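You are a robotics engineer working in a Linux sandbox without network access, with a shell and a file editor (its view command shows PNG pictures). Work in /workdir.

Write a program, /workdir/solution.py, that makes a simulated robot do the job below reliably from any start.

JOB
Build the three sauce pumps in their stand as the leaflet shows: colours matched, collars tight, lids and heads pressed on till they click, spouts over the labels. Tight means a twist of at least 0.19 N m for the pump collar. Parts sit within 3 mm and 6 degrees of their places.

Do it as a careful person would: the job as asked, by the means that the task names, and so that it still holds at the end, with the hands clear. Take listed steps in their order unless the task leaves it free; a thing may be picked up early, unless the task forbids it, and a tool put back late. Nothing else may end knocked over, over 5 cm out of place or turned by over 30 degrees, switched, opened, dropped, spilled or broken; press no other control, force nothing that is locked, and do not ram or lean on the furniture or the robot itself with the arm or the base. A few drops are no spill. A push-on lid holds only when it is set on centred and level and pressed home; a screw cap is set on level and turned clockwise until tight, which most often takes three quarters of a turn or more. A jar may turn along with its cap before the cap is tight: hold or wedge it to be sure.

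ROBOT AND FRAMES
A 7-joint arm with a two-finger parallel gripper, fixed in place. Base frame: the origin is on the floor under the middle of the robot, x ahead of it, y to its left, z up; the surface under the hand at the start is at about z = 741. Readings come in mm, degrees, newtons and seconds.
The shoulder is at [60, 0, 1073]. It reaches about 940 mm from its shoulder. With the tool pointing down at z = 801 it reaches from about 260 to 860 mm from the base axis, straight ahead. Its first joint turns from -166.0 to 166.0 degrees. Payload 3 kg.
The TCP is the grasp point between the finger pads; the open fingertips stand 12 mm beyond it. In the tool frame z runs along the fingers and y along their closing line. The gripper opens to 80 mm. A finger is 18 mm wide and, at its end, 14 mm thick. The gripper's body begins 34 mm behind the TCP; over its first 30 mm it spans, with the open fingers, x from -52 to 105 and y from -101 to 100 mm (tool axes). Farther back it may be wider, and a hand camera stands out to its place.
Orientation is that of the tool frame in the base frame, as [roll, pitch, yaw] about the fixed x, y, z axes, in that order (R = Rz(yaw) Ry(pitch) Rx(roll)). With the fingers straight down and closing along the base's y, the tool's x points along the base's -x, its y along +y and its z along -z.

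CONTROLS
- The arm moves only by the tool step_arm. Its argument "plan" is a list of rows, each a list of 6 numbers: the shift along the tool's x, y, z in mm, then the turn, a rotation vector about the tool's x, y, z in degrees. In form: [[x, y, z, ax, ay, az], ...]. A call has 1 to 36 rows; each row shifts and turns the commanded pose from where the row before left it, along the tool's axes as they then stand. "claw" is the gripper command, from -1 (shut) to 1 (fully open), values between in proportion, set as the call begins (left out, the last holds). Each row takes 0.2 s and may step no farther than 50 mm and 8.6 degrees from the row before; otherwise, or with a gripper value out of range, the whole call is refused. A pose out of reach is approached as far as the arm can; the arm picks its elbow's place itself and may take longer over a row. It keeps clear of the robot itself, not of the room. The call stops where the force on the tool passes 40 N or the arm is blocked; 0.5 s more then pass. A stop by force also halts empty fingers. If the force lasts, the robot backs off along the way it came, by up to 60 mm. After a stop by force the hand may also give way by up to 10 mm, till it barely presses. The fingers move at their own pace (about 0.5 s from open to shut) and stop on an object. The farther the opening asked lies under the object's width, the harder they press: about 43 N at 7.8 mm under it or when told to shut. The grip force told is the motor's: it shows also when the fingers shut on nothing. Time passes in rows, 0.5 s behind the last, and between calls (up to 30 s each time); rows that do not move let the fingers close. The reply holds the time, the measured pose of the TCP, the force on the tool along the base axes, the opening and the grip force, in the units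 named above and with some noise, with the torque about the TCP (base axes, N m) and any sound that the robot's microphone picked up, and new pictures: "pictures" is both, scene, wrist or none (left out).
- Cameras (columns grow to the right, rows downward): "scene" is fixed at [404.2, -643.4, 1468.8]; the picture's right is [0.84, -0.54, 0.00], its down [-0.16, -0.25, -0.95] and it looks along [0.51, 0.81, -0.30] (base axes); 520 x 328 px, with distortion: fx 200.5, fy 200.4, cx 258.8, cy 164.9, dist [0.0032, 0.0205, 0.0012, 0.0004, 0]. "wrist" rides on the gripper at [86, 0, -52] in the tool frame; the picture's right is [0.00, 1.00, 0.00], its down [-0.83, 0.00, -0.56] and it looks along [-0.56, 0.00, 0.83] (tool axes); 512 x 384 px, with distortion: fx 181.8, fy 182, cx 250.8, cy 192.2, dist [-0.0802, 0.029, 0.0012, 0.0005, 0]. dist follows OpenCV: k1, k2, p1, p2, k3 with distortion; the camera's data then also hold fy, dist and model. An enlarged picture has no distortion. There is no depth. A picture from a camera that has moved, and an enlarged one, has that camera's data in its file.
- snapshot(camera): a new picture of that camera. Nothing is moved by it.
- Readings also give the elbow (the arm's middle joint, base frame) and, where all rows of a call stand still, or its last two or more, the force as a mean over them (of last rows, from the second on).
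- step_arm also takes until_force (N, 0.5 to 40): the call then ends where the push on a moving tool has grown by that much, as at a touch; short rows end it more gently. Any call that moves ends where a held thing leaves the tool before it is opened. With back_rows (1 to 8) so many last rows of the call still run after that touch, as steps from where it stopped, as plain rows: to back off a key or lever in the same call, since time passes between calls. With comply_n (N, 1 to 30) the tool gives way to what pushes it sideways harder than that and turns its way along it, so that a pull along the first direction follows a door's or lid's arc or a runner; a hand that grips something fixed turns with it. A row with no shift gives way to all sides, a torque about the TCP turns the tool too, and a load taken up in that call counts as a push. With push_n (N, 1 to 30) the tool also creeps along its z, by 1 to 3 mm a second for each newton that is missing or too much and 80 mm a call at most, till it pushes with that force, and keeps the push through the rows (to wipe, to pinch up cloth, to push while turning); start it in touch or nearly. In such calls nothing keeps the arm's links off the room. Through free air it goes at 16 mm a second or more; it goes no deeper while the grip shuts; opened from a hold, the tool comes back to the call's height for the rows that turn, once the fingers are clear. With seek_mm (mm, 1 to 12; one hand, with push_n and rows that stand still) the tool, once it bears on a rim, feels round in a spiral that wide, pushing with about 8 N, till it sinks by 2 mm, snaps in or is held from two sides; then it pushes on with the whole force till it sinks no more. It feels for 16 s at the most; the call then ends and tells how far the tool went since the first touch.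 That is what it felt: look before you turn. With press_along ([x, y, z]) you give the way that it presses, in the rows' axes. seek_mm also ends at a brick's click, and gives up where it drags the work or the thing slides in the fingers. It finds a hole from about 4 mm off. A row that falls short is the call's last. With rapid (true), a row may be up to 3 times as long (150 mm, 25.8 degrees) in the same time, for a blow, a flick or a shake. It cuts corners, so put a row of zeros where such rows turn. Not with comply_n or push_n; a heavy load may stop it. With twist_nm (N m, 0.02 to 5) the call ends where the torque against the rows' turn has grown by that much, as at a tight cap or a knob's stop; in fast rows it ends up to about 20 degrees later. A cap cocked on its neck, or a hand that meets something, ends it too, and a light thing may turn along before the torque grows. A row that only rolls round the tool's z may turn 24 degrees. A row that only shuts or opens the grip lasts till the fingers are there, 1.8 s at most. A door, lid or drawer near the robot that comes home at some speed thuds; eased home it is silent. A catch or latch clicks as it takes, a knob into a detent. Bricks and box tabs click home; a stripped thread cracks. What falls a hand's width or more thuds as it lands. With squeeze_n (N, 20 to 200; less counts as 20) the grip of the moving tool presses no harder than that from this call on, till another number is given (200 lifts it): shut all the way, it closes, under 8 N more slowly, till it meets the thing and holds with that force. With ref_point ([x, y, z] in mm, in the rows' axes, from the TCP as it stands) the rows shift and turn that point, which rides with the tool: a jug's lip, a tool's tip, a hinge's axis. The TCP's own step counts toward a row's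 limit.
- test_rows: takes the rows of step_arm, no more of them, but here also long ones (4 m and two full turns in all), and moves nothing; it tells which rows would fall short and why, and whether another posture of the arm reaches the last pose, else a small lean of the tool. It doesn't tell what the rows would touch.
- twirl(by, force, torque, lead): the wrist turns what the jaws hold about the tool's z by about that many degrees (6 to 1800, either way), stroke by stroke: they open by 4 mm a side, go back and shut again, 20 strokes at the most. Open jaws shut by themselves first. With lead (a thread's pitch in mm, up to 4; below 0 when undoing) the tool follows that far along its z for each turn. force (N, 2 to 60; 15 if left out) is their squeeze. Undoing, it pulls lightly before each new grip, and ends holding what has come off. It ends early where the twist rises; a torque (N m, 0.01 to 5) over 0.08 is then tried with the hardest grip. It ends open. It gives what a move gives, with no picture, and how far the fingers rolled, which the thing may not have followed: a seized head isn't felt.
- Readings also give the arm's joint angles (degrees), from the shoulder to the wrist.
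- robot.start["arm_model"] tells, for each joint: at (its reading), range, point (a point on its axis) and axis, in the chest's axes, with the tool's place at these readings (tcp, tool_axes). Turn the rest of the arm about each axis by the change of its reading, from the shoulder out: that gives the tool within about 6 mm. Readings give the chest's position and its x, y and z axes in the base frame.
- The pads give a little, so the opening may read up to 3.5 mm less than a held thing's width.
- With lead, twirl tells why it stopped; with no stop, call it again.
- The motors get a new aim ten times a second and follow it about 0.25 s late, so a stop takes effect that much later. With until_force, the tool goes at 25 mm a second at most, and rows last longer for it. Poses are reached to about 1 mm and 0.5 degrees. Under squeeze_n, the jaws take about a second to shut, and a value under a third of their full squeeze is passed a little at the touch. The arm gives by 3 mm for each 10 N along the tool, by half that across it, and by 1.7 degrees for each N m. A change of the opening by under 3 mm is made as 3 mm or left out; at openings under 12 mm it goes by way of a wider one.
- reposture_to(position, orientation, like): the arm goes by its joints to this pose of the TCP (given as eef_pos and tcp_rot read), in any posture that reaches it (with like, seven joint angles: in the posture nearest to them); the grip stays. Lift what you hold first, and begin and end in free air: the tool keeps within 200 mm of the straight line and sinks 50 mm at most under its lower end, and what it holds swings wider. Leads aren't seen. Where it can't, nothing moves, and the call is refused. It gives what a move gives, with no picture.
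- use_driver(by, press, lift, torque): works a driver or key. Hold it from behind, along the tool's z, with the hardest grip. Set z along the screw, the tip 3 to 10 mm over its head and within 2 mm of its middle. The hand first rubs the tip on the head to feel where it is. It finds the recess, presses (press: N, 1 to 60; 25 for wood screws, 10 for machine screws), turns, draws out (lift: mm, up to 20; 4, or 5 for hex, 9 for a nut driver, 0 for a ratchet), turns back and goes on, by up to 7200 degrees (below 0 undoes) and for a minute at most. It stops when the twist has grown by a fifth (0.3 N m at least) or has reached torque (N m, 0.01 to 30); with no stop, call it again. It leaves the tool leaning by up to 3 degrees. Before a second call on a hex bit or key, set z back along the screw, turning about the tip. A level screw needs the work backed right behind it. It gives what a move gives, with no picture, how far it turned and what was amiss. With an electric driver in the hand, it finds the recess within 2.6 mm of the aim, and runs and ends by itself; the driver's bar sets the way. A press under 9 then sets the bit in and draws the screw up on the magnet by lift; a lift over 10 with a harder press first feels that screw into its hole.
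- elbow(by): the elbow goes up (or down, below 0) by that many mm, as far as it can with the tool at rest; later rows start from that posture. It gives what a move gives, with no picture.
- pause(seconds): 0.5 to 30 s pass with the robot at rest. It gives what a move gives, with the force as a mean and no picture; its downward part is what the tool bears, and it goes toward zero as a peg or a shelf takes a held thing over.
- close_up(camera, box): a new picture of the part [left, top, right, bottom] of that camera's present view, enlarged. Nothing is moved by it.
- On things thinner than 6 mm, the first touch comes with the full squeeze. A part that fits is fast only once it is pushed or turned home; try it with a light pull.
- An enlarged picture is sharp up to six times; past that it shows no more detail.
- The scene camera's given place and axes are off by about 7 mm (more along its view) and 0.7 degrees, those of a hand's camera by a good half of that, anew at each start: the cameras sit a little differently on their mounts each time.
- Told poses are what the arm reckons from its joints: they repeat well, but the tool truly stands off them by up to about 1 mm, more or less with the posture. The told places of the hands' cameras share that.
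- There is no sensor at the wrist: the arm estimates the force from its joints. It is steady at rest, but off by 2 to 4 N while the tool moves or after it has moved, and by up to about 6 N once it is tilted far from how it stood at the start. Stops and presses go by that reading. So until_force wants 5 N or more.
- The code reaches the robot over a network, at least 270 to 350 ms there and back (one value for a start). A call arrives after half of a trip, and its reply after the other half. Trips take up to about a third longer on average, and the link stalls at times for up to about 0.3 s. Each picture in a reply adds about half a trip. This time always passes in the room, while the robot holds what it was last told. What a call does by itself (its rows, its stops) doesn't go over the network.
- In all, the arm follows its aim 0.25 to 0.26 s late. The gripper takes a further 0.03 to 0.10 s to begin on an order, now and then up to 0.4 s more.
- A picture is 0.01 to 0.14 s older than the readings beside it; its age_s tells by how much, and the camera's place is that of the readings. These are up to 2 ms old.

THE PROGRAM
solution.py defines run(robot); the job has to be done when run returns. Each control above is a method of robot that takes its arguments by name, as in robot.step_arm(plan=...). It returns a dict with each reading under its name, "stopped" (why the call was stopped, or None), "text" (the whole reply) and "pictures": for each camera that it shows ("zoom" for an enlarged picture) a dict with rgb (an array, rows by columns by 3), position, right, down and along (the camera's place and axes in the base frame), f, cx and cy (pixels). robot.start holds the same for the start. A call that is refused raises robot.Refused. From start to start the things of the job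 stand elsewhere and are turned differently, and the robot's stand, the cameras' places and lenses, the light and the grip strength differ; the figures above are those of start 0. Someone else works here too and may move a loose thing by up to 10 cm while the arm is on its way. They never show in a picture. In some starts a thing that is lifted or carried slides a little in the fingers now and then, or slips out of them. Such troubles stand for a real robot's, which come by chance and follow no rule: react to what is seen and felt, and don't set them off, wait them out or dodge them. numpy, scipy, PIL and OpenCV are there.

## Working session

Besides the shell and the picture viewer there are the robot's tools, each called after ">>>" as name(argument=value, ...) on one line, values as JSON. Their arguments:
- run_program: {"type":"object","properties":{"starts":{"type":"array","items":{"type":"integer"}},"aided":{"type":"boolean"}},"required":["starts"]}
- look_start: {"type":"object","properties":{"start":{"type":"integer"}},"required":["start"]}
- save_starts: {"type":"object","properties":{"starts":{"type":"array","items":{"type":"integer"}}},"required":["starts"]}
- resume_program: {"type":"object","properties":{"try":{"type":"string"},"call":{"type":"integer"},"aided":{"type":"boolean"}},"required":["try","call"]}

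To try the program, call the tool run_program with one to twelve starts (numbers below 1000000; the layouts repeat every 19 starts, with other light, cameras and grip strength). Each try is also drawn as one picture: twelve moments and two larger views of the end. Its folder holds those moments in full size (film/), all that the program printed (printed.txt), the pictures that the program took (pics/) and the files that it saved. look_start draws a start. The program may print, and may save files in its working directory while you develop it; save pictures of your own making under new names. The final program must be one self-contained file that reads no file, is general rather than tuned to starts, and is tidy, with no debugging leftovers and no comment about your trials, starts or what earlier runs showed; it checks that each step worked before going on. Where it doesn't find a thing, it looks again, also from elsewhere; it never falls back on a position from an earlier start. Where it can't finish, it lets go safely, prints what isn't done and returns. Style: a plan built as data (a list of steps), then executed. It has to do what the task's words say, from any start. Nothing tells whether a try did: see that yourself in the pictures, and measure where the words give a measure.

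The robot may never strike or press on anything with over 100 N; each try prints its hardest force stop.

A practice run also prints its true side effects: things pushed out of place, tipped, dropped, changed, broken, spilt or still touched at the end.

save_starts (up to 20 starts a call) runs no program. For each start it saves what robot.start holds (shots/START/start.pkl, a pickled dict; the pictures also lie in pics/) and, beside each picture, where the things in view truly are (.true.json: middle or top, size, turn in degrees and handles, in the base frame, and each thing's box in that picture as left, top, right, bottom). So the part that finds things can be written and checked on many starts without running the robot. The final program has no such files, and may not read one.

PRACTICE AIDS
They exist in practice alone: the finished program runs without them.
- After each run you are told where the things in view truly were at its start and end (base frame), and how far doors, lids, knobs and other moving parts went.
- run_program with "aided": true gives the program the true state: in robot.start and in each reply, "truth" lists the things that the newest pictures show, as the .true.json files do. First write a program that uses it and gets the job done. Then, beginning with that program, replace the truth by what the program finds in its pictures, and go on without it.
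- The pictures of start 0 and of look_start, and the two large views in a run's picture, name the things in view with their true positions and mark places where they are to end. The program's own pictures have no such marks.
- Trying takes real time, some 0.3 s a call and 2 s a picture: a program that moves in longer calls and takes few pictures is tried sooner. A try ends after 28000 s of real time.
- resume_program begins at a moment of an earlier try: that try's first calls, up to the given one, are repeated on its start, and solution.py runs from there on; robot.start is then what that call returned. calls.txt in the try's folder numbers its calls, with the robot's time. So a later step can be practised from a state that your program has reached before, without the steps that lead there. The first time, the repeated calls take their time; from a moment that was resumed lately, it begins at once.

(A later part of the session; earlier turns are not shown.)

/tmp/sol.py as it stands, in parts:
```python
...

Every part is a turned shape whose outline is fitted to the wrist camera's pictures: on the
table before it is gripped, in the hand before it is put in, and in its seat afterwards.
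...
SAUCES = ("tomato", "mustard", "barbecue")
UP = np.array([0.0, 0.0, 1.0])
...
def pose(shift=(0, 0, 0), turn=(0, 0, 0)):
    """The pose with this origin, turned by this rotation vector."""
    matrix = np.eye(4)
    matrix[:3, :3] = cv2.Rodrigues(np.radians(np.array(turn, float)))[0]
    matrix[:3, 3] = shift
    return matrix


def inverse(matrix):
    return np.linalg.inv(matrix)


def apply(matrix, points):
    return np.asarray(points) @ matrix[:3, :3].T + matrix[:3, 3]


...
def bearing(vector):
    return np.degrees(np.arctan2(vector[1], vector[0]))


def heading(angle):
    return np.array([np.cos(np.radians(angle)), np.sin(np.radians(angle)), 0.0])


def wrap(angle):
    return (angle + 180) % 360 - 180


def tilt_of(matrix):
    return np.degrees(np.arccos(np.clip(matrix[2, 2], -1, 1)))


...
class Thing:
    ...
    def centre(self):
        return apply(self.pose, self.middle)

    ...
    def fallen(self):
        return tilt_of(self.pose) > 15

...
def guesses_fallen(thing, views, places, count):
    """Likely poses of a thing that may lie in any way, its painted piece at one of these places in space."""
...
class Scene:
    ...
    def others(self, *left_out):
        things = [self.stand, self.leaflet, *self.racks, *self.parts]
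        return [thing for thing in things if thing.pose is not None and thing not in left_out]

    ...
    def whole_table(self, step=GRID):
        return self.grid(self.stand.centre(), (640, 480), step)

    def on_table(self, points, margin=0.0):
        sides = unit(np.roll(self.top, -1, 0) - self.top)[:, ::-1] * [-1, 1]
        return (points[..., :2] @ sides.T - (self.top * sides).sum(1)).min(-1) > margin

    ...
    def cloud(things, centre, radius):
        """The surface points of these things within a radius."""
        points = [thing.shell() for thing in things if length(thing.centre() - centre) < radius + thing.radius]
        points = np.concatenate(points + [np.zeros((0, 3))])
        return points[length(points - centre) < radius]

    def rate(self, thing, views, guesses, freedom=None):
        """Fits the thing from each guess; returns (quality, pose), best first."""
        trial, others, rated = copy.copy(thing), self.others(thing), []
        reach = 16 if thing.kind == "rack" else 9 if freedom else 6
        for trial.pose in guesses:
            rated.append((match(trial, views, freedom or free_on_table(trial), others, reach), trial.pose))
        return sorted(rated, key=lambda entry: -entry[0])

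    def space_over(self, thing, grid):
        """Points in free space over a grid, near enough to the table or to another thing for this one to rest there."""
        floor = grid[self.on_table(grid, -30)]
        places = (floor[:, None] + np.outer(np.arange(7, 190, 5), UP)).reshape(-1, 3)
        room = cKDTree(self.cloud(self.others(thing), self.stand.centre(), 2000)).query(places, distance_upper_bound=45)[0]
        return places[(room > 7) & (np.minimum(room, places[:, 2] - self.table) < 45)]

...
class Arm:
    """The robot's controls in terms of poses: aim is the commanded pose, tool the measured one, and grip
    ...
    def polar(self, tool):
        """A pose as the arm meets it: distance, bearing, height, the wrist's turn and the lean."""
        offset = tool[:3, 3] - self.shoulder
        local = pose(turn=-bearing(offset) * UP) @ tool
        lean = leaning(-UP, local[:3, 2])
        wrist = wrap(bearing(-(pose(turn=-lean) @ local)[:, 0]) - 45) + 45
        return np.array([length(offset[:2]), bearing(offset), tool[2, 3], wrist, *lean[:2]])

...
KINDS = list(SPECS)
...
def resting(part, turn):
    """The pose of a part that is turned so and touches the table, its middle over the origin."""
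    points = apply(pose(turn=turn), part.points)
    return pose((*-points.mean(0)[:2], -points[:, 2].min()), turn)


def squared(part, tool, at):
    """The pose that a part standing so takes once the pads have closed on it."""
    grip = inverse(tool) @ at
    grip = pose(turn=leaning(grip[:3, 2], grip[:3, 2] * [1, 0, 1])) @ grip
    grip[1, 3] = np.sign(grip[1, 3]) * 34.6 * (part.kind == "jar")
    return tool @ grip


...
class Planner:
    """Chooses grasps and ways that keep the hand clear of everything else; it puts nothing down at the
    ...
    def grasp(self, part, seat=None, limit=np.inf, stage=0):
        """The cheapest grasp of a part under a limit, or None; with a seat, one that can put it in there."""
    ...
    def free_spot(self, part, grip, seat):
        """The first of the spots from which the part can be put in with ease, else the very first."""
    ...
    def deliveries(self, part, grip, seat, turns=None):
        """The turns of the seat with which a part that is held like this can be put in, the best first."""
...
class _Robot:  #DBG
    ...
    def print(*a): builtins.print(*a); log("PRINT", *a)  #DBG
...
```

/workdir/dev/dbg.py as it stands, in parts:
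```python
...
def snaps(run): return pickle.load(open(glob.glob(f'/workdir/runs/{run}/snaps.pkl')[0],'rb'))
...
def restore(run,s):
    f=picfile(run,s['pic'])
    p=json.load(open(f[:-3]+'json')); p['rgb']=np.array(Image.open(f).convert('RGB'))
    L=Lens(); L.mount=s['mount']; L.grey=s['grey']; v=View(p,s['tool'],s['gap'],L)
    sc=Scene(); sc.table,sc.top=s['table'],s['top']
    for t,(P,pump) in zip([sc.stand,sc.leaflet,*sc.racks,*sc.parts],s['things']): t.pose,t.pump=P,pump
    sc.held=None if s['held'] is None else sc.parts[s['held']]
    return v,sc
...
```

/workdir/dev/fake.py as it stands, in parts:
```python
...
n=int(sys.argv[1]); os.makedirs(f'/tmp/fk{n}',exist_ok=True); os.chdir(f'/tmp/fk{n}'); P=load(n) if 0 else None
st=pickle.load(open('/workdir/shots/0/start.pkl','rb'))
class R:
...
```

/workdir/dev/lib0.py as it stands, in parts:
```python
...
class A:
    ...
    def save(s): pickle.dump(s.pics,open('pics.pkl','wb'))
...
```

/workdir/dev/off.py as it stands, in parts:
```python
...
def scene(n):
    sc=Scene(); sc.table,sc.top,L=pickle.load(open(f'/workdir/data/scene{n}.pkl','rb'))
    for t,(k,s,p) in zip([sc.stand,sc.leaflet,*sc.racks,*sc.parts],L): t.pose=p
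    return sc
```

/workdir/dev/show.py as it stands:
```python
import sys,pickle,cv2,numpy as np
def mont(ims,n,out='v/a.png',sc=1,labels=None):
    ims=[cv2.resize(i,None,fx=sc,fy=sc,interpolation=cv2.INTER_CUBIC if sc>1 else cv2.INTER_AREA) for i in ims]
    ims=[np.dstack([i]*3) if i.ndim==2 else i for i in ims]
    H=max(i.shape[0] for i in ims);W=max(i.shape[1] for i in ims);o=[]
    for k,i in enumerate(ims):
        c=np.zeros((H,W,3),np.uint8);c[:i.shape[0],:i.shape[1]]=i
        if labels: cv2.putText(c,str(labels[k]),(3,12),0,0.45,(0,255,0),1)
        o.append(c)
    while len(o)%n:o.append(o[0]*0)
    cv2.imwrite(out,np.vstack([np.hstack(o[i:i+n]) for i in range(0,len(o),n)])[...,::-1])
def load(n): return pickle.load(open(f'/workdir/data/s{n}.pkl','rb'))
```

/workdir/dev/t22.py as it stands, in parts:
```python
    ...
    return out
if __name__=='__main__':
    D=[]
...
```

```bash
cd /workdir; for n in 2 6 13 17; do echo == $n; awk '/FAULT/{print; f=1; next} f&&/true/{if(p!=$3$4){print}; p=$3$4; c++} f&&/closed|STEP/{f=0;p=""}' runs/023_start$n/log.txt | cut -c1-110 | head -16; done
```

```text
== 2
  74 PRINT FAULT drop mustard jar 0 [3.1 678.4 769.8]
  83       true mustard jar [27.0, 678.0] [738.0, 833.0] yaw -47.00 tilt 0
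 163 PRINT FAULT drop barbecue lid 4 [678.4 353.3 872.5]
 234 PRINT FAULT drop barrel 7 [317.2 438.5 882.1]
 287       true tomato jar [437.0, 612.0] [744.0, 839.0] yaw 105.00 tilt 0
 287       true pump barrel [437.0, 612.0] [754.0, 867.0] yaw 161.00 tilt 0
 287       true tomato jar lid [437.0, 612.0] [833.0, 858.0] yaw 4.00 tilt 0
 308       true pump barrel [504.0, 524.0] [754.0, 867.0] yaw -67.00 tilt 0
 308       true mustard jar [505.0, 524.0] [744.0, 839.0] yaw -99.00 tilt 0
 310       true pump barrel [504.0, 524.0] [754.0, 867.0] yaw -67.00 tilt 0
 310       true mustard jar [505.0, 524.0] [744.0, 839.0] yaw -99.00 tilt 0
 504 PRINT FAULT drop plunger 2 [479.7 148.1 869.6]
 517       true pump plunger [441.0, 194.0] [744.0, 837.0] yaw -50.00 tilt 0
 625 PRINT FAULT drop collar 1 [317.6 512.4 806.7]
 647       true pump collar [386.0, 484.0] [733.0, 788.0] yaw -91.00 tilt 142
== 6
  51 PRINT FAULT drop tomato jar 1 [102.6 799.1 816.5]
 338 PRINT FAULT drop plunger 0 [396.7 153.5 787.3]
 353       true pump plunger [396.0, 153.0] [756.0, 849.0] yaw -63.00 tilt 0
 397 PRINT FAULT drop collar 2 [405.0 319.0 855.3]
== 13
  79 PRINT FAULT drop mustard jar 2 [224.3 646.6 832.4]
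 275 PRINT FAULT drop tomato lid 1 [650.4 83.4 798.0]
 284       true tomato jar lid [650.0, 82.0] [733.0, 758.0] yaw 132.00 tilt 0
 327 PRINT FAULT drop barrel 0 [88.2 518.0 764.1]
 336       true pump barrel [88.0, 517.0] [733.0, 846.0] yaw 173.00 tilt 0
 379 PRINT FAULT drop plunger 0 [558.3 127.3 770.0]
 392       true pump plunger [559.0, 127.0] [739.0, 832.0] yaw -55.00 tilt 0
 436 PRINT FAULT drop collar 1 [385.9 313.8 800.9]
 445       true pump collar [383.0, 313.0] [733.0, 758.0] yaw 68.00 tilt 0
== 17
  73 PRINT FAULT drop mustard jar 6 [96.8 698.6 870.6]
 215 PRINT FAULT drop barrel 1 [-23.4 673.6 814.3]
```

```bash
cd /workdir; awk '$1>=234 && $1<=420' runs/023_start2/log.txt | grep -Ev "true (mus|tom|bar)|elbow" | cut -c1-130 | head -50; echo; awk '$1>=625 && $1<=690' runs/023_start2/log.txt | grep -Ev "true (mus|tom|bar|pump [bp])|elbow" | cut -c1-130 | head -40
```

```text
 234 PRINT FAULT drop barrel 7 [317.2 438.5 882.1]
 235    > step_arm ['heard: thud'] 43.30
 236    > step_arm ['heard: thud'] 0.00
 236 PRINT Setback: the held thing left the tool
 242 verify 0.42 0.14 [429.1 716.8 794.6] 0.00
 245 verify 0.49 0.15 [434.5 722.0 794.6] 0.00
 246 verify 0.57 0.18 [403.4 653.8 773.9] 104.97
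 247 verify 0.57 0.22 [404.0 654.7 773.4] 104.38
 248 verify 0.54 0.16 [400.0 661.7 766.8] 108.12
 249 verify 0.53 0.30 [387.4 617.6 765.0] 142.96
 265 verify 0.45 0.17 [562.2 569.0 794.6] 0.00
 266 verify 0.43 0.24 [569.5 615.2 794.6] 0.00
 267 verify 0.39 0.21 [576.3 549.0 794.6] 0.00
 268 verify 0.34 0.13 [540.6 587.3 794.6] 0.00
 271 verify 0.42 0.23 [566.2 615.1 794.6] 0.00
 272 verify 0.39 0.11 [556.8 566.4 794.6] 0.00
 273 verify 0.38 0.19 [587.0 595.6 794.6] 0.00
 274 verify 0.32 0.16 [531.8 580.5 794.6] 0.00
 277 verify 0.40 0.18 [493.5 667.1 794.6] 0.00
 278 verify 0.37 0.03 [478.8 660.1 794.6] 0.00
 279 verify 0.34 0.23 [542.7 588.6 794.6] 0.00
 280 verify 0.32 0.21 [557.7 566.9 794.6] 0.00
 281 verify 0.64 0.42 [622.8 571.4 760.7] 68.70
 282 verify 0.61 0.75 [437.6 611.6 810.8] 0.79
 283 verify 0.59 0.17 [516.4 448.2 746.3] 87.08
 284 verify 0.58 0.45 [593.3 538.1 808.0] 122.43
 284 grasp 14.77 7.97 1 [718.1 58.3 865.5 -10.0 0.0 0.0]
 287 confirm False
 287       true pump barrel [437.0, 612.0] [754.0, 867.0] yaw 161.00 tilt 0
 290 verify 0.47 0.16 [562.3 568.9 794.6] 0.00
 291 verify 0.36 0.16 [584.7 552.1 794.6] 0.00
 292 verify 0.32 0.21 [491.3 666.6 794.6] 0.00
 293 verify 0.30 0.14 [530.1 617.9 794.6] 0.00
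 296 verify 0.40 0.24 [565.8 614.8 794.6] 0.00
 297 verify 0.37 0.12 [556.1 566.0 794.6] 0.00
 298 verify 0.33 0.09 [576.3 547.4 794.6] 0.00
 299 verify 0.32 0.16 [533.3 580.8 794.6] 0.00
 302 verify 0.34 0.22 [542.3 587.8 794.6] 0.00
 303 verify 0.32 0.17 [574.4 544.2 794.6] 0.00
 304 verify 0.89 0.75 [437.5 611.6 810.8] 0.77
 305 verify 0.65 1.00 [505.7 526.0 810.6] 2.50
 305 grasp 15.39 7.74 1 [687.1 49.7 865.8 0.0 0.0 0.0]
 308 confirm True [506.8 528.3 754.2] [-0.07 0.12] 2.50
 308       true pump barrel [504.0, 524.0] [754.0, 867.0] yaw -67.00 tilt 0
 310 confirm True [507.1 528.3 754.2] [0.29 -0.00] 2.50
 310       true pump barrel [504.0, 524.0] [754.0, 867.0] yaw -67.00 tilt 0
 313 closed 31.20 [-1.0 -0.10 0.10]
 315 grip 44 0.29 [-6.0 1.1 111.6] [-0.97 1.1 0.56] [-0.69 0.40 0.00]
 318 PRINT Setback: the barrel sits oddly in the hand
 322 verify 0.47 0.21 [441.9 710.2 794.6] 0.00

 625 PRINT FAULT drop collar 1 [317.6 512.4 806.7]
 627 PRINT Setback: the held thing left the tool
 631 verify 0.52 0.19 [378.2 481.0 750.6] 0.00
 632 verify 0.38 0.25 [397.7 488.0 750.6] 0.00
 635 verify 0.59 0.72 [385.8 484.2 750.6] 0.00
 638 verify 0.42 0.72 [385.8 484.2 750.6] 0.00
 639 verify 0.37 0.31 [390.9 495.3 750.6] 0.00
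 640 verify 0.30 0.09 [399.9 487.1 750.6] 0.00
 641 verify 0.56 0.63 [551.3 422.1 765.2] 47.59
 642 verify 0.39 0.10 [518.8 398.5 765.1] 117.84
 643 verify 0.37 0.05 [131.1 543.2 756.0] 90.30
 644 verify 0.37 0.02 [129.0 536.4 754.7] 54.13
 644 grasp 4.52 13.46 1 [583.6 56.1 759.1 -10.0 0.0 -0.0]
 647 confirm True [385.7 484.3 738.1] [-0.03 0.08] 0.00
 647       true pump collar [386.0, 484.0] [733.0, 788.0] yaw -91.00 tilt 142
 649 confirm True [385.6 484.2 738.1] [-0.03 -0.00] 0.00
 649       true pump collar [386.0, 484.0] [733.0, 788.0] yaw -91.00 tilt 142
 652 closed 40.50 [0.60 0.60 -0.10]
 654 grip 44 0.74 [-2.8 0.0 21.2] [-2.3 0.0 0.4] [-0.1 2.5 -0.0]
 656 grip 44 0.72 [-0.8 -0.2 20.7] [2.0 -0.2 -0.6] [0.1 -2.4 0.0]
 656 pump mustard lid 0.89 [-0.27 0.02 -0.20] 94.88
 656 pump barrel 0.88 [-0.31 -1.1 -0.05] 15.97 0.00
 656 pump plunger 0.96 [0.23 -0.10 -0.05] 71.66 0.29
 656       true pump collar [504.0, 520.0] [938.0, 965.0] yaw -64.00 tilt 178
 658 grip 44 0.69 [-0.7 -0.1 20.6] [0.10 0.06 -0.06] [1.1 -0.23 -0.04]
 658 pump mustard lid 0.86 [0.19 0.05 0.14] 95.02
 658 pump barrel 0.92 [-0.35 -1.1 -0.03] 16.07 0.00
 658 pump plunger 0.92 [0.12 -0.02 -0.10] 71.69 0.39
 658       true pump collar [505.0, 523.0] [938.0, 964.0] yaw -64.00 tilt 180
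 661 lower 0 0 False [-0.50 -0.14 0.74] [-1.2 0.6 1.5]
 663 lower 0 0 True [-0.8 0.7 26.4] [-0.9 1.5 0.2]
 666 lower 1 0 True [0.0 -0.3 26.2] [0.3 2.0 0.9]
 669 lower -1 0 True [0.1 0.0 26.2] [-0.70 1.1 1.2]
 672 lower 0 1 True [0.0 0.1 26.1] [-0.8 1.8 1.8]
 675 lower 0 -1 True [0.2 0.2 26.2] [-0.4 2.7 2.0]
 678 lower 2 0 True [-0.0 -0.3 26.0] [-0.40 0.30 1.2]
 681 lower -2 0 True [0.4 0.5 26.0] [0.0 2.1 -0.5]
 684 lower 1.30 1.30 True [-0.2 -0.1 26.1] [0.8 1.0 1.5]
 687 lower 1.30 -1.30 True [0.0 -0.3 26.1] [1.5 1.2 0.9]
 690 lower -1.30 -1.30 True [0.6 0.5 26.2] [0.0 1.6 0.5]
```

```bash
cd /workdir/dev; for n in 6 17; do grep -m8 -A0 -E "verify|Setback" ../runs/023_start$n/log.txt | cut -c1-100; done; cat > /tmp/q.py <<'E'
from dbg import *
from PIL import Image
ims=[]
for n in (2,6,13,17):
    f=sorted(glob.glob(f'/workdir/runs/023_start{n}/film/*'))
    f=[g for g in f if g.endswith('png')]; ims.append(np.array(Image.open(f[11]).convert('RGB').resize((640,400))))
Image.fromarray(np.vstack([np.hstack(ims[:2]),np.hstack(ims[2:])])).save('/workdir/v/b.png')
E
PYTHONPATH=. python3 /tmp/q.py
```

```text
  53 PRINT Setback: the held thing left the tool
  57 verify 0.26 0.11 [215.9 736.3 795.9] 0.00
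  60 verify 0.29 0.12 [203.3 748.4 795.9] 0.00
  63 verify 0.30 0.14 [203.9 747.6 795.9] 0.00
  64 verify 0.98 0.91 [174.5 721.6 788.6] 89.72
  64 PRINT Setback: there is no room to grip the tomato jar
  70 verify 0.27 0.09 [219.8 742.2 795.9] 0.00
  73 verify 0.72 0.88 [174.5 721.7 788.1] 89.80
  75 PRINT Setback: the held thing left the tool
  83 verify 0.99 0.94 [-53.8 702.9 774.7] 90.00
  83 PRINT Setback: there is no room to grip the mustard jar
--
  92 verify 0.99 0.99 [-53.7 702.5 775.5] 89.95
  92 PRINT Setback: there is no room to grip the mustard jar
 100 verify 0.98 0.99 [-53.7 702.6 775.4] 89.94
 100 PRINT Setback: there is no room to grip the mustard jar
 108 verify 0.99 0.99 [-53.8 702.4 775.4] 89.97Traceback (most recent call last):
  File "/tmp/q.py", line 1, in <module>
    from dbg import *
  File "/workdir/dev/dbg.py", line 1, in <module>
    from off import *
  File "/workdir/dev/off.py", line 3, in <module>
    from show import mont,load
  File "/workdir/dev/show.py", line 1, in <module>
    import sys,pickle,cv2,numpy as np
ModuleNotFoundError: No module named 'cv2'
```

View /workdir/v/b.png

```text
The path /workdir/v/b.png does not exist. Please provide a valid path.
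```

```bash
cd /workdir/dev; cp /tmp/q.py q.py; python3 q.py
```

```text
(no output)
```

View /workdir/v/b.png

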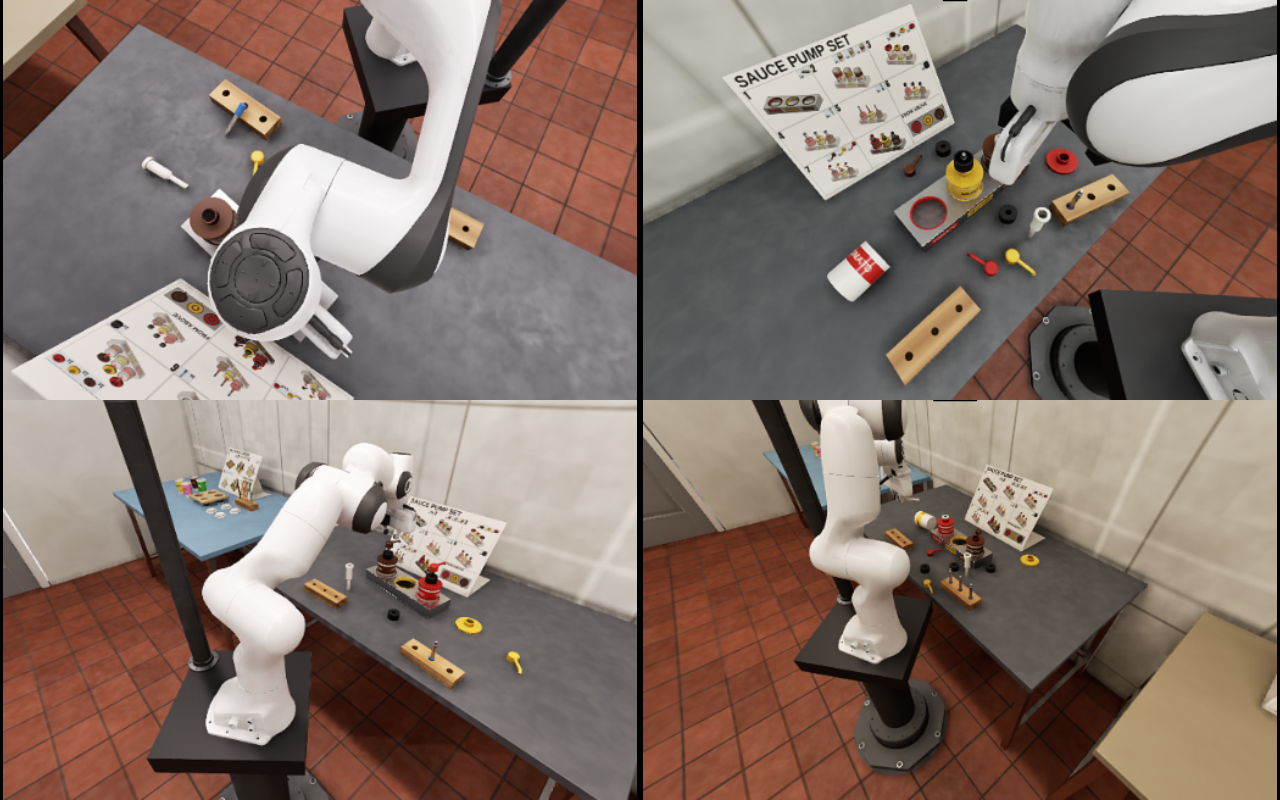

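```bash
cd /workdir/dev; cat > mc.py <<'E'
# planner coverage for fallen or moved parts
from off import *
import time
st=pickle.load(open('/workdir/shots/0/start.pkl','rb'))
class R:
    start=st
    def snapshot(s,camera): return dict(pictures=dict(wrist=st['pictures']['wrist']))
def setup(n,kind,rng):
    sc=scene(n); arm=Arm(R()); pl=Planner(arm,sc)
    for k in KINDS[:KINDS.index(kind)]:
        for p,s in zip([p for p in sc.parts if p.kind==k],SAUCES): p.pump=p.sauce or s; p.pose=pl.seat(k,p.pump)
    i=rng.integers(3); part=[p for p in sc.parts if p.kind==kind][i]
    return sc,arm,pl,part,SAUCES[i]
def place(sc,part,rng,tilt,far):
    c=part.centre()
    for _ in range(200):
        P=pose((*(c+rng.uniform(*far)*heading(rng.uniform(0,360)))[:2],sc.table),rng.uniform(0,360)*UP)@resting(part,tilt*np.array([0,1,0]))
        pts=apply(P,part.points)
        if sc.on_table(pts,10).all() and cKDTree(sc.cloud(sc.others(part),c,600)[:,:2]).query(pts[:,:2])[0].min()>8: part.pose=P; return True
def solve(sc,arm,pl,part,sauce):
    seat=pl.seat(part.kind,sauce); out=[]
    for k in range(4):
        g=pl.best_grasp(part,seat) if hasattr(pl,'best_grasp') else (pl.grasp(part,seat,50+30*part.fallen()) or pl.grasp(part))
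        if not g: return out+['NOGRIP']
        tool=part.pose@g.way[-1]; grip=inverse(tool)@squared(part,tool,part.pose@g.swept); arm.aim=tool
        out.append(f"c{g.cost:.0f}/s{180-tilt_of(grip):.0f}")
        if pl.deliveries(part,grip,seat): return out+['ok']
        try: part.pose=pl.free_spot(part,grip,seat)[1]
        except Setback: return out+['NOSPOT']
    return out+['LOOP']
if __name__=='__main__':
  for a in sys.argv[2:]:
    kind,tilt=a.split(':'); rng=np.random.default_rng(1); res=[]; t0=time.time()
    for i in range(int(sys.argv[1])):
        sc,arm,pl,part,sauce=setup(i%19,kind,rng)
        if not place(sc,part,rng,float(tilt),(40,100)): continue
        d=arm.polar(pose(part.centre()))[0]; ax=wrap(bearing(part.pose[:,2])-bearing(part.centre()))
        r=solve(sc,arm,pl,part,sauce); res.append(r[-1]+str(len(r)-1))
        if r[-1]!='ok': print('   ',i,f"{d:.0f} {ax:.0f}",*r,end=';')
    print('\n',a,{k:res.count(k) for k in sorted(set(res))},f"{time.time()-t0:.0f}s")
E
export OMP_NUM_THREADS=1 OPENBLAS_NUM_THREADS=1; (timeout 560 python3 mc.py 19 jar:90 barrel:84 plunger:93 > /tmp/o1 2>&1 & timeout 560 python3 mc.py 19 collar:90 collar:180 lid:149 head:180 > /tmp/o2 2>&1; wait; cat /tmp/o1 /tmp/o2)
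```

```text
    0 937 -85 NOGRIP;    2 728 -120 NOGRIP;    3 778 -34 NOGRIP;    6 791 -10 NOGRIP;    7 659 -176 NOGRIP;    8 710 24 NOGRIP;    9 849 136 NOGRIP;    10 911 50 NOGRIP;    11 885 -162 NOGRIP;    13 812 140 NOGRIP;    15 811 -78 NOGRIP;    16 901 -101 NOGRIP;    18 677 -47 NOGRIP;
 jar:90 {'NOGRIP0': 13, 'ok1': 5} 3s
    8 735 -76 NOGRIP;    15 697 111 c48/s60 NOSPOT;
 barrel:84 {'NOGRIP0': 1, 'NOSPOT1': 1, 'ok1': 4, 'ok2': 12} 29s
    3 448 64 NOGRIP;    7 495 -28 NOGRIP;    8 496 118 NOGRIP;    10 343 92 NOGRIP;    17 293 82 NOGRIP;
 plunger:93 {'NOGRIP0': 5, 'ok1': 5, 'ok2': 9} 28s
    7 683 -88 NOGRIP;
 collar:90 {'NOGRIP0': 1, 'ok1': 6, 'ok2': 12} 23s
    1 524 21 c102/s144 NOSPOT;    4 711 -51 c116/s156 NOSPOT;    5 508 -85 c112/s156 NOSPOT;    6 722 140 c114/s156 NOSPOT;    7 409 46 c88/s138 NOSPOT;    11 520 18 c129/s156 NOSPOT;    13 625 -46 c86/s138 NOSPOT;    14 816 47 c125/s168 NOSPOT;
 collar:180 {'NOSPOT1': 8, 'ok2': 11} 33s

 lid:149 {'ok2': 19} 31s
    0 815 -43 c108/s156 NOSPOT;    1 634 100 c62/s132 NOGRIP;    2 593 44 c66/s132 NOGRIP;    3 401 149 c64/s132 NOGRIP;    4 731 -65 c145/s168 NOSPOT;    5 533 -171 c104/s131 NOGRIP;    6 403 -37 c67/s138 NOGRIP;    7 451 -3 c102/s156 NOSPOT;    8 355 139 c63/s132 NOGRIP;    9 520 -101 c83/s131 NOGRIP;    10 450 -91 c139/s156 NOSPOT;    11 466 -179 c65/s132 NOGRIP;    12 558 23 c154/s174 NOSPOT;    13 448 -102 c65/s132 NOGRIP;    14 449 27 NOGRIP;    15 881 27 c90/s138 NOGRIP;    16 462 -73 c67/s132 NOGRIP;    17 541 44 c80/s131 NOGRIP;    18 369 -19 c64/s132 NOGRIP;
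 head:180 {'NOGRIP0': 1, 'NOGRIP1': 13, 'NOSPOT1': 5} 199s
```

```bash
cd /workdir/dev; export OMP_NUM_THREADS=1 OPENBLAS_NUM_THREADS=1; (timeout 560 python3 mc.py 152 collar:0 lid:0 jar:0 > /tmp/o1 2>&1 & timeout 560 python3 mc.py 152 head:0 barrel:0 > /tmp/o2 2>&1; wait; cat /tmp/o1 /tmp/o2); cd ..; grep -h -A14 "confirm False" runs/0{19,20,21,22}_*/log.txt | grep -E "grasp" | cut -c1-100; grep -h "doubt" runs/0{19,20,21,22}_*/log.txt | cut -c1-120
```

```text
    30 832 -53 NOGRIP;    111 821 -51 NOGRIP;
 collar:0 {'NOGRIP0': 2, 'ok1': 150} 30s

 lid:0 {'ok1': 152} 18s
    0 937 -67 NOGRIP;    54 871 -71 NOGRIP;    74 949 -84 NOGRIP;    111 935 -73 NOGRIP;    129 978 -64 NOGRIP;
 jar:0 {'NOGRIP0': 5, 'ok1': 147} 18s
    14 449 -15 NOGRIP;    39 754 -59 NOGRIP;    60 349 -7 NOGRIP;    69 426 -61 NOGRIP;    71 443 -16 NOGRIP;    74 285 -51 NOGRIP;    75 808 -8 NOGRIP;    88 834 -40 NOGRIP;    91 854 -55 NOGRIP;    94 716 -8 NOGRIP;    129 854 -55 NOGRIP;
 head:0 {'NOGRIP0': 11, 'ok1': 140, 'ok2': 1} 82s

 barrel:0 {'ok1': 152} 19s
 101 grasp 0.00 25.00 1 [655.0 56.5 830.3 -3.2 0.0 -0.0]
 269 grasp 18.00 21.98 1 [288.5 6.2 828.7 40.6 -7.8 9.1]
 274 grasp 15.89 22.12 1 [289.8 6.3 828.7 -40.2 0.0 -0.0]
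 368 grasp 0.50 25.00 1 [660.8 72.1 758.8 -20.0 0.0 -0.0]
 370 grasp 11.67 10.16 1 [727.1 67.7 758.8 -80.0 0.0 -0.0]
 598 grasp 41.12 8.50 1 [822.3 64.9 757.3 100.0 2.1 -11.8]
 601 grasp 101.07 6.99 3 [877.2 67.8 758.3 185.3 -5.8 -43.0]
 614 grasp 93.58 7.58 3 [875.9 67.8 758.9 186.0 -6.5 -37.1]
 616 grasp 22.50 23.60 1 [814.1 67.8 751.6 140.0 -7.7 -9.2]
 540 grasp 0.75 19.82 1 [458.7 31.2 769.2 -30.0 0.0 -0.0]
 542 grasp 0.75 22.45 1 [495.0 40.3 769.2 -30.0 0.0 -0.0]
 460 grasp 14.25 10.00 1 [759.7 37.3 760.3 170.0 0.0 -0.0]
 462 grasp 17.44 8.30 1 [775.7 43.9 760.3 150.0 0.0 -0.0]
  52 doubt tomato jar [548.7 767.7 781.3] [548.7 767.7 781.3] 0.00
 370 doubt collar [262.6 628.9 737.8] [335.6 672.7 737.8] 0.91
 258 doubt plunger [520.6 185.2 741.5] [520.6 185.2 741.5] 0.19
 601 doubt barbecue head [409.1 744.6 736.0] [389.6 803.9 736.0] 0.81
 616 doubt barbecue head [388.6 802.3 736.0] [367.1 754.0 736.0] 0.91
 542 doubt collar [452.7 237.3 748.2] [438.0 319.7 748.2] 0.98
 188 doubt barrel [357.7 733.0 867.2] [347.3 752.0 732.4] 0.95
  84 doubt mustard jar [583.3 338.0 737.5] [658.5 391.7 737.5] 0.89
  63 doubt barbecue jar [182.0 676.6 748.3] [134.4 694.3 748.3] 0.91
 462 doubt collar [664.7 459.9 739.3] [619.0 537.8 739.3] 0.96
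  55 doubt barbecue jar [773.3 343.7 737.6] [773.3 343.7 737.6] 0.34
  48 doubt barbecue jar [608.9 553.3 739.2] [563.9 607.9 739.2] 0.69
```

```bash
cd /workdir; awk '$1>=397 && $1<=450' runs/023_start6/log.txt | grep -Ev "true (mus|tom|bar|pump [bp])|elbow" | cut -c1-130 | head -32; grep -E "STEP|collar" runs/023_start6/log.txt | awk '$1>690' | head -8; cd dev; python3 dbg.py 023_start6 403 418 023_start2 635 654 257 259
```

```text
 397 PRINT FAULT drop collar 2 [405.0 319.0 855.3]
 399 PRINT Setback: the held thing left the tool
 403 verify 0.70 0.65 [370.0 320.1 762.2] 0.00
 406 verify 0.61 0.74 [370.1 320.1 762.2] 0.00
 407 verify 0.25 0.04 [322.5 447.8 762.2] 0.00
 410 verify 0.59 0.66 [370.1 320.3 762.2] 0.00
 411 verify 0.26 0.07 [319.0 452.5 762.2] 0.00
 412 verify 0.45 0.28 [218.2 473.4 755.6] 127.04
 413 verify 0.36 0.23 [217.4 475.3 754.3] 52.64
 414 verify 0.33 0.23 [219.1 468.1 760.5] 129.58
 415 verify 0.32 0.11 [224.1 460.9 769.0] 57.90
 415 grasp 16.69 12.62 1 [445.5 45.9 770.7 -10.0 1.0 5.9]
 418 confirm True [370.1 320.5 749.7] [0.13 0.41] 0.00
 420 confirm True [370.1 319.9 749.7] [-0.01 -0.53] 0.00
 423 closed 40.30 [-1.2 -0.50 -0.90]
 425 grip 44 0.72 [-2.8 -0.3 20.9] [-0.57 -0.26 -0.07] [0.28 -0.36 -0.04]
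 427 grip 44 0.75 [-3.0 -0.3 21.1] [-0.15 -0.07 0.19] [0.76 -0.33 -0.00]
 427 pump mustard lid 0.89 [0.19 0.21 -0.11] 95.07
 427 pump barrel 0.92 [-0.08 -0.09 0.05] 16.11 0.00
 427 pump plunger 0.85 [0.07 0.12 0.01] 72.03 0.08
 430 lower 0 0 False [-0.40 0.03 -0.20] [-1.1 0.80 0.80]
 432 lower 0 0 True [0.0 0.7 26.1] [-0.70 -0.30 1.2]
 435 lower 1 0 True [0.5 -0.0 26.1] [-2.1 0.4 1.9]
 438 lower -1 0 True [0.4 0.4 25.9] [-1.6 0.2 1.0]
 441 lower 0 1 True [0.0 -0.0 26.0] [-1.5 -0.3 2.5]
 444 lower 0 -1 True [-0.1 -0.0 25.9] [-2.2 -0.1 0.2]
 447 lower 2 0 True [0.3 -0.4 25.9] [-2.1 -0.9 1.3]
 450 lower -2 0 True [0.6 0.2 26.1] [-1.2 0.30 0.10]
 698 pump collar 0.36 [-2.0 0.8 0.3] 113.96 0.04
 711 pump collar 0.37 [-2.6 0.2 -0.6] 112.92 0.05
 725 STEP install collar barbecue
 725 PRINT Setback: there is no room to grip the collar
 729 PRINT Setback: there is no room to grip the collar
 733 PRINT Setback: there is no room to grip the collar
 737 PRINT Setback: there is no room to grip the collar
 741 PRINT Setback: there is no room to grip the collar
```

View /workdir/v/a.png

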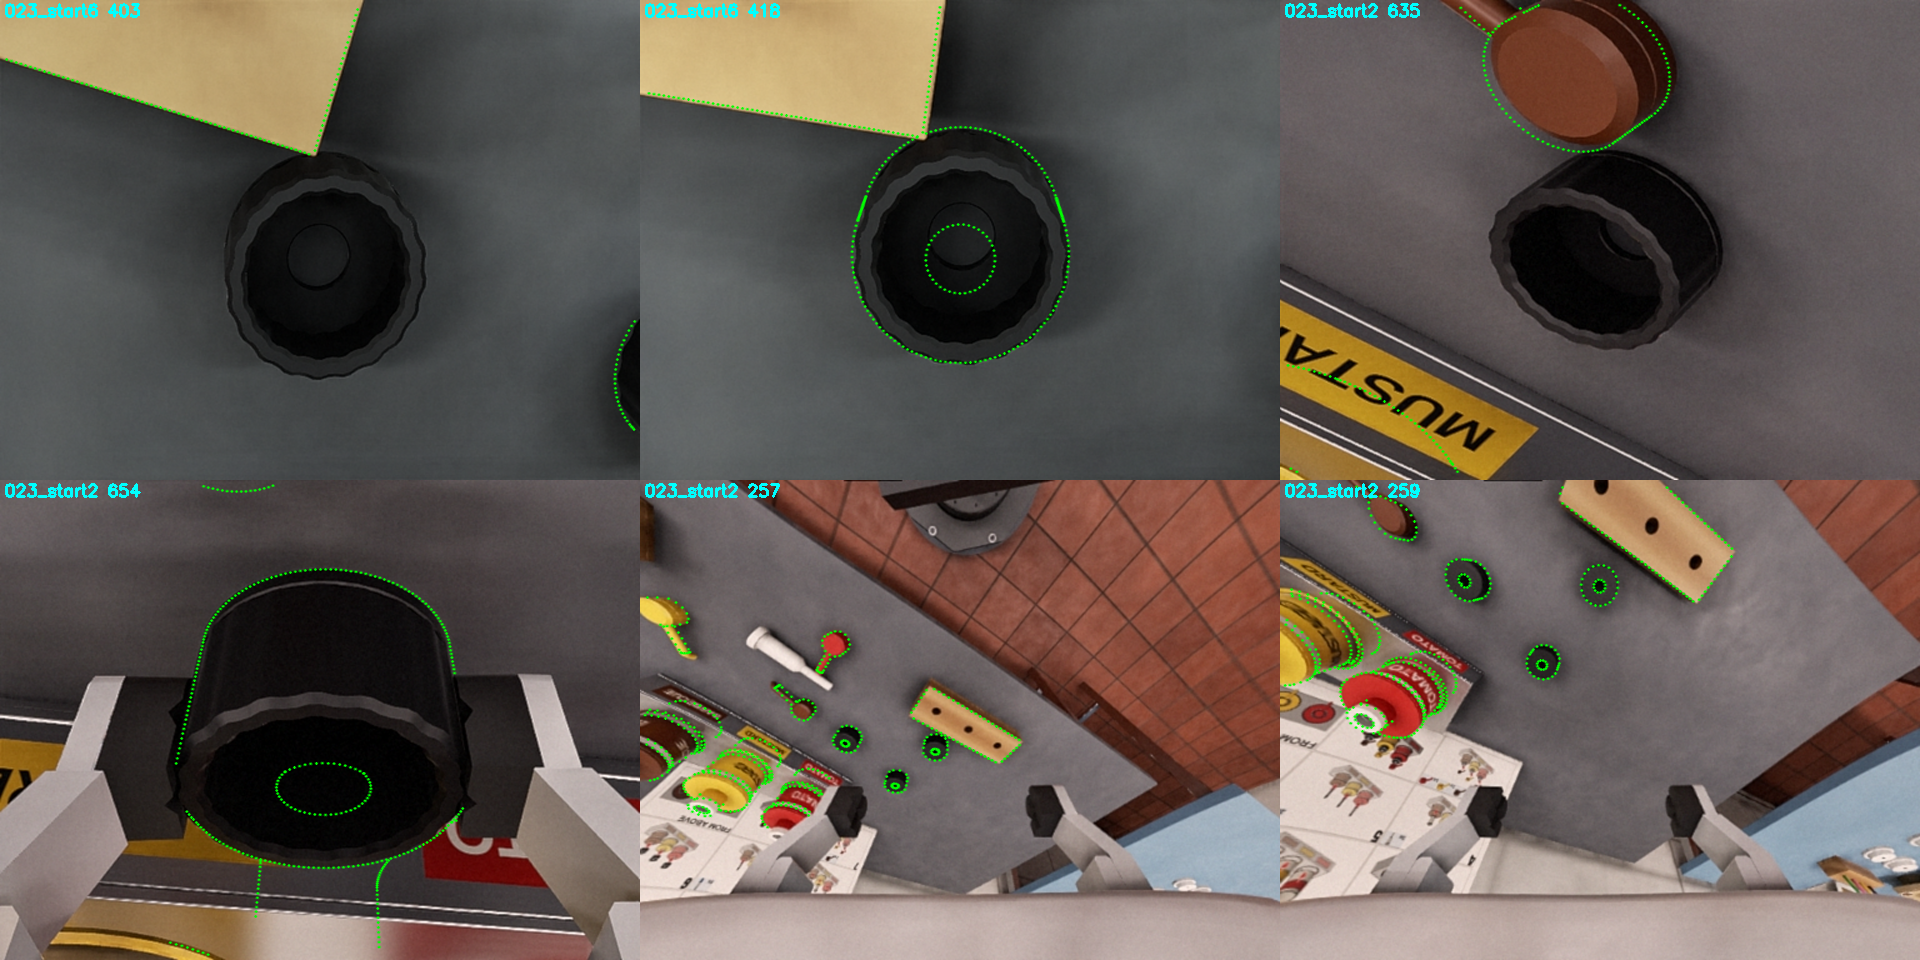

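```bash
cd /workdir/dev; cat > t25.py <<'E'
from dbg import *
import time
def wide(run,a,b):
    calls=[int(l.split()[0]) for l in open(f'/workdir/runs/{run}/calls.txt') if l.split()[3]=='snapshot']
    S=snaps(run); R=[restore(run,next(s for s in S if s['pic']==n)) for n in calls if a<=n<=b]
    return [v for v,_ in R],R[-1][1]
CASES=[('023_start2',237,249,'barrel',(317,438)),('023_start2',250,262,'barrel',None),('023_start17',196,204,'barrel',(-19,658)),('023_start6',54,64,'jar',(102,799)),('023_start17',76,83,'jar',(96,698)),('023_start6',400,412,'collar',(405,319)),('023_start2',628,641,'collar',(317,512))]
if __name__=='__main__':
  for run,a,b,kind,place in CASES:
    V,sc=wide(run,a,b); part=next(p for p in sc.parts if p.kind==kind and p.pose is None); t0=time.time()
    grid=sc.grid(place,(240,240),5) if place else sc.whole_table(7)
    G=guesses_fallen(part,V,sc.space_over(part,grid),6 if place else 10); t1=time.time()
    R=sc.rate(part,V,G,(6,6,6,12,12,12))
    print(run,kind,len(V),len(G),f"{t1-t0:.1f}s {time.time()-t1:.1f}s",'blobs',*[apply(g,part.middle).round().astype(int) for g in G[::12]])
    print('    ',*[f"{q:.2f}{apply(P,part.middle).round().astype(int)}t{tilt_of(P):.0f}" for q,P in R[:5]])
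E
python3 t25.py; awk '$1>=420 && $1<=505' ../runs/023_start2/log.txt | grep -Ev "true (mus|tom|bar)|elbow|verify 0.[2-6]" | cut -c1-130 | tail -18
```

```text
023_start2 barrel 3 72 13.1s 2.7s blobs [470 563 795] [382 660 753] [537 477 807] [382 660 753] [152 607 763] [570 371 790]
     0.64[400 653 772]t109 0.64[400 653 772]t109 0.51[470 570 778]t97 0.51[469 564 791]t87 0.49[398 660 764]t113
023_start2 barrel 6 120 28.1s 5.0s blobs [469 564 808] [544 489 813] [410 449 749] [372 622 793] [562 370 788] [569 557 837] [571 650 788] [302 412 748] [591 515 843] [527 730 803]
     0.59[519 743 806]t145 0.57[526 757 785]t35 0.55[528 730 801]t28 0.53[557 551 839]t119 0.52[479 571 808]t4
023_start17 barrel 3 72 13.6s 2.3s blobs [-26 621 762] [-63 692 772] [140 599 789] [ 73 682 790] [ 85 704 774] [-294  643  746]
     0.97[-27 615 763]t68 0.97[-27 615 763]t68 0.96[-27 615 763]t68 0.94[-27 615 763]t68 0.48[-26 616 764]t80
023_start6 jar 3 72 14.3s 2.4s blobs [159 718 816] [246 771 836] [299 850 789] [228 592 832] [423 786 756] [171 754 789]
     0.50[179 717 791]t52 0.43[156 753 775]t140 0.37[155 723 811]t152 0.37[181 736 779]t81 0.33[261 796 798]t174
023_start17 jar 3 72 17.3s 2.9s blobs [297 576 748] [134 715 783] [ 73 869 793] [-39 604 743] [-44 707 748] [ 42 922 791]
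     0.98[-54 702 775]t90 0.97[-54 702 775]t90 0.97[-54 702 775]t90 0.97[-54 702 775]t90 0.96[-54 702 775]t90
023_start6 collar 3 72 2.3s 2.3s blobs [306 235 757] [209 364 767] [217 438 767] [221 462 756] [467 287 772] [467 287 772]
     0.52[218 473 756]t127 0.39[219 470 759]t128 0.33[224 467 760]t64 0.31[225 440 765]t96 0.26[219 466 754]t65
023_start2 collar 3 72 2.1s 2.3s blobs [186 446 755] [530 409 765] [464 323 755] [430 602 879] [533 373 760] [353 607 764]
     0.49[370 623 750]t58 0.48[519 401 753]t126 0.45[356 616 771]t128 0.42[526 381 763]t54 0.41[356 617 770]t52
 487 pump tomato lid 0.81 [0.13 0.11 0.13] 95.22
 487 pump barrel 1.00 [-0.10 -0.10 0.02] 16.70 0.00
 487       true pump barrel [437.0, 612.0] [754.0, 867.0] yaw 160.00 tilt 0
 487       true pump plunger [437.0, 609.0] [887.0, 980.0] yaw 6.00 tilt 1
 490 lower 0 0 True [0.3 0.5 4.8] [-1.4 2.2 0.9]
 493 seat 0.97 [-0.48 -1.1 -0.21] 0.08
 493       true pump barrel [437.0, 611.0] [754.0, 867.0] yaw 160.00 tilt 0
 493       true pump plunger [437.0, 612.0] [810.0, 903.0] yaw 5.00 tilt 0
 493 STEP install plunger mustard
 493 grasp 0.50 19.86 1 [444.9 19.4 818.6 -20.0 0.0 -0.0]
 496 confirm True [479.9 148.2 743.6] [0.44 0.16] 0.00
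 496       true pump plunger [480.0, 148.0] [744.0, 837.0] yaw -50.00 tilt 0
 498 confirm True [480.1 148.2 743.6] [0.10 0.01] 0.00
 498       true pump plunger [480.0, 148.0] [744.0, 837.0] yaw -50.00 tilt 0
 501 closed 11.20 [0.50 0.80 0.50]
 503 grip 1 0.92 [-0.8 -0.4 74.3] [-0.34 -0.43 -0.16] [0.19 0.30 0.00]
 504 PRINT FAULT drop plunger 2 [479.7 148.1 869.6]
 505    > step_arm ['heard: thud'] 23.90
```

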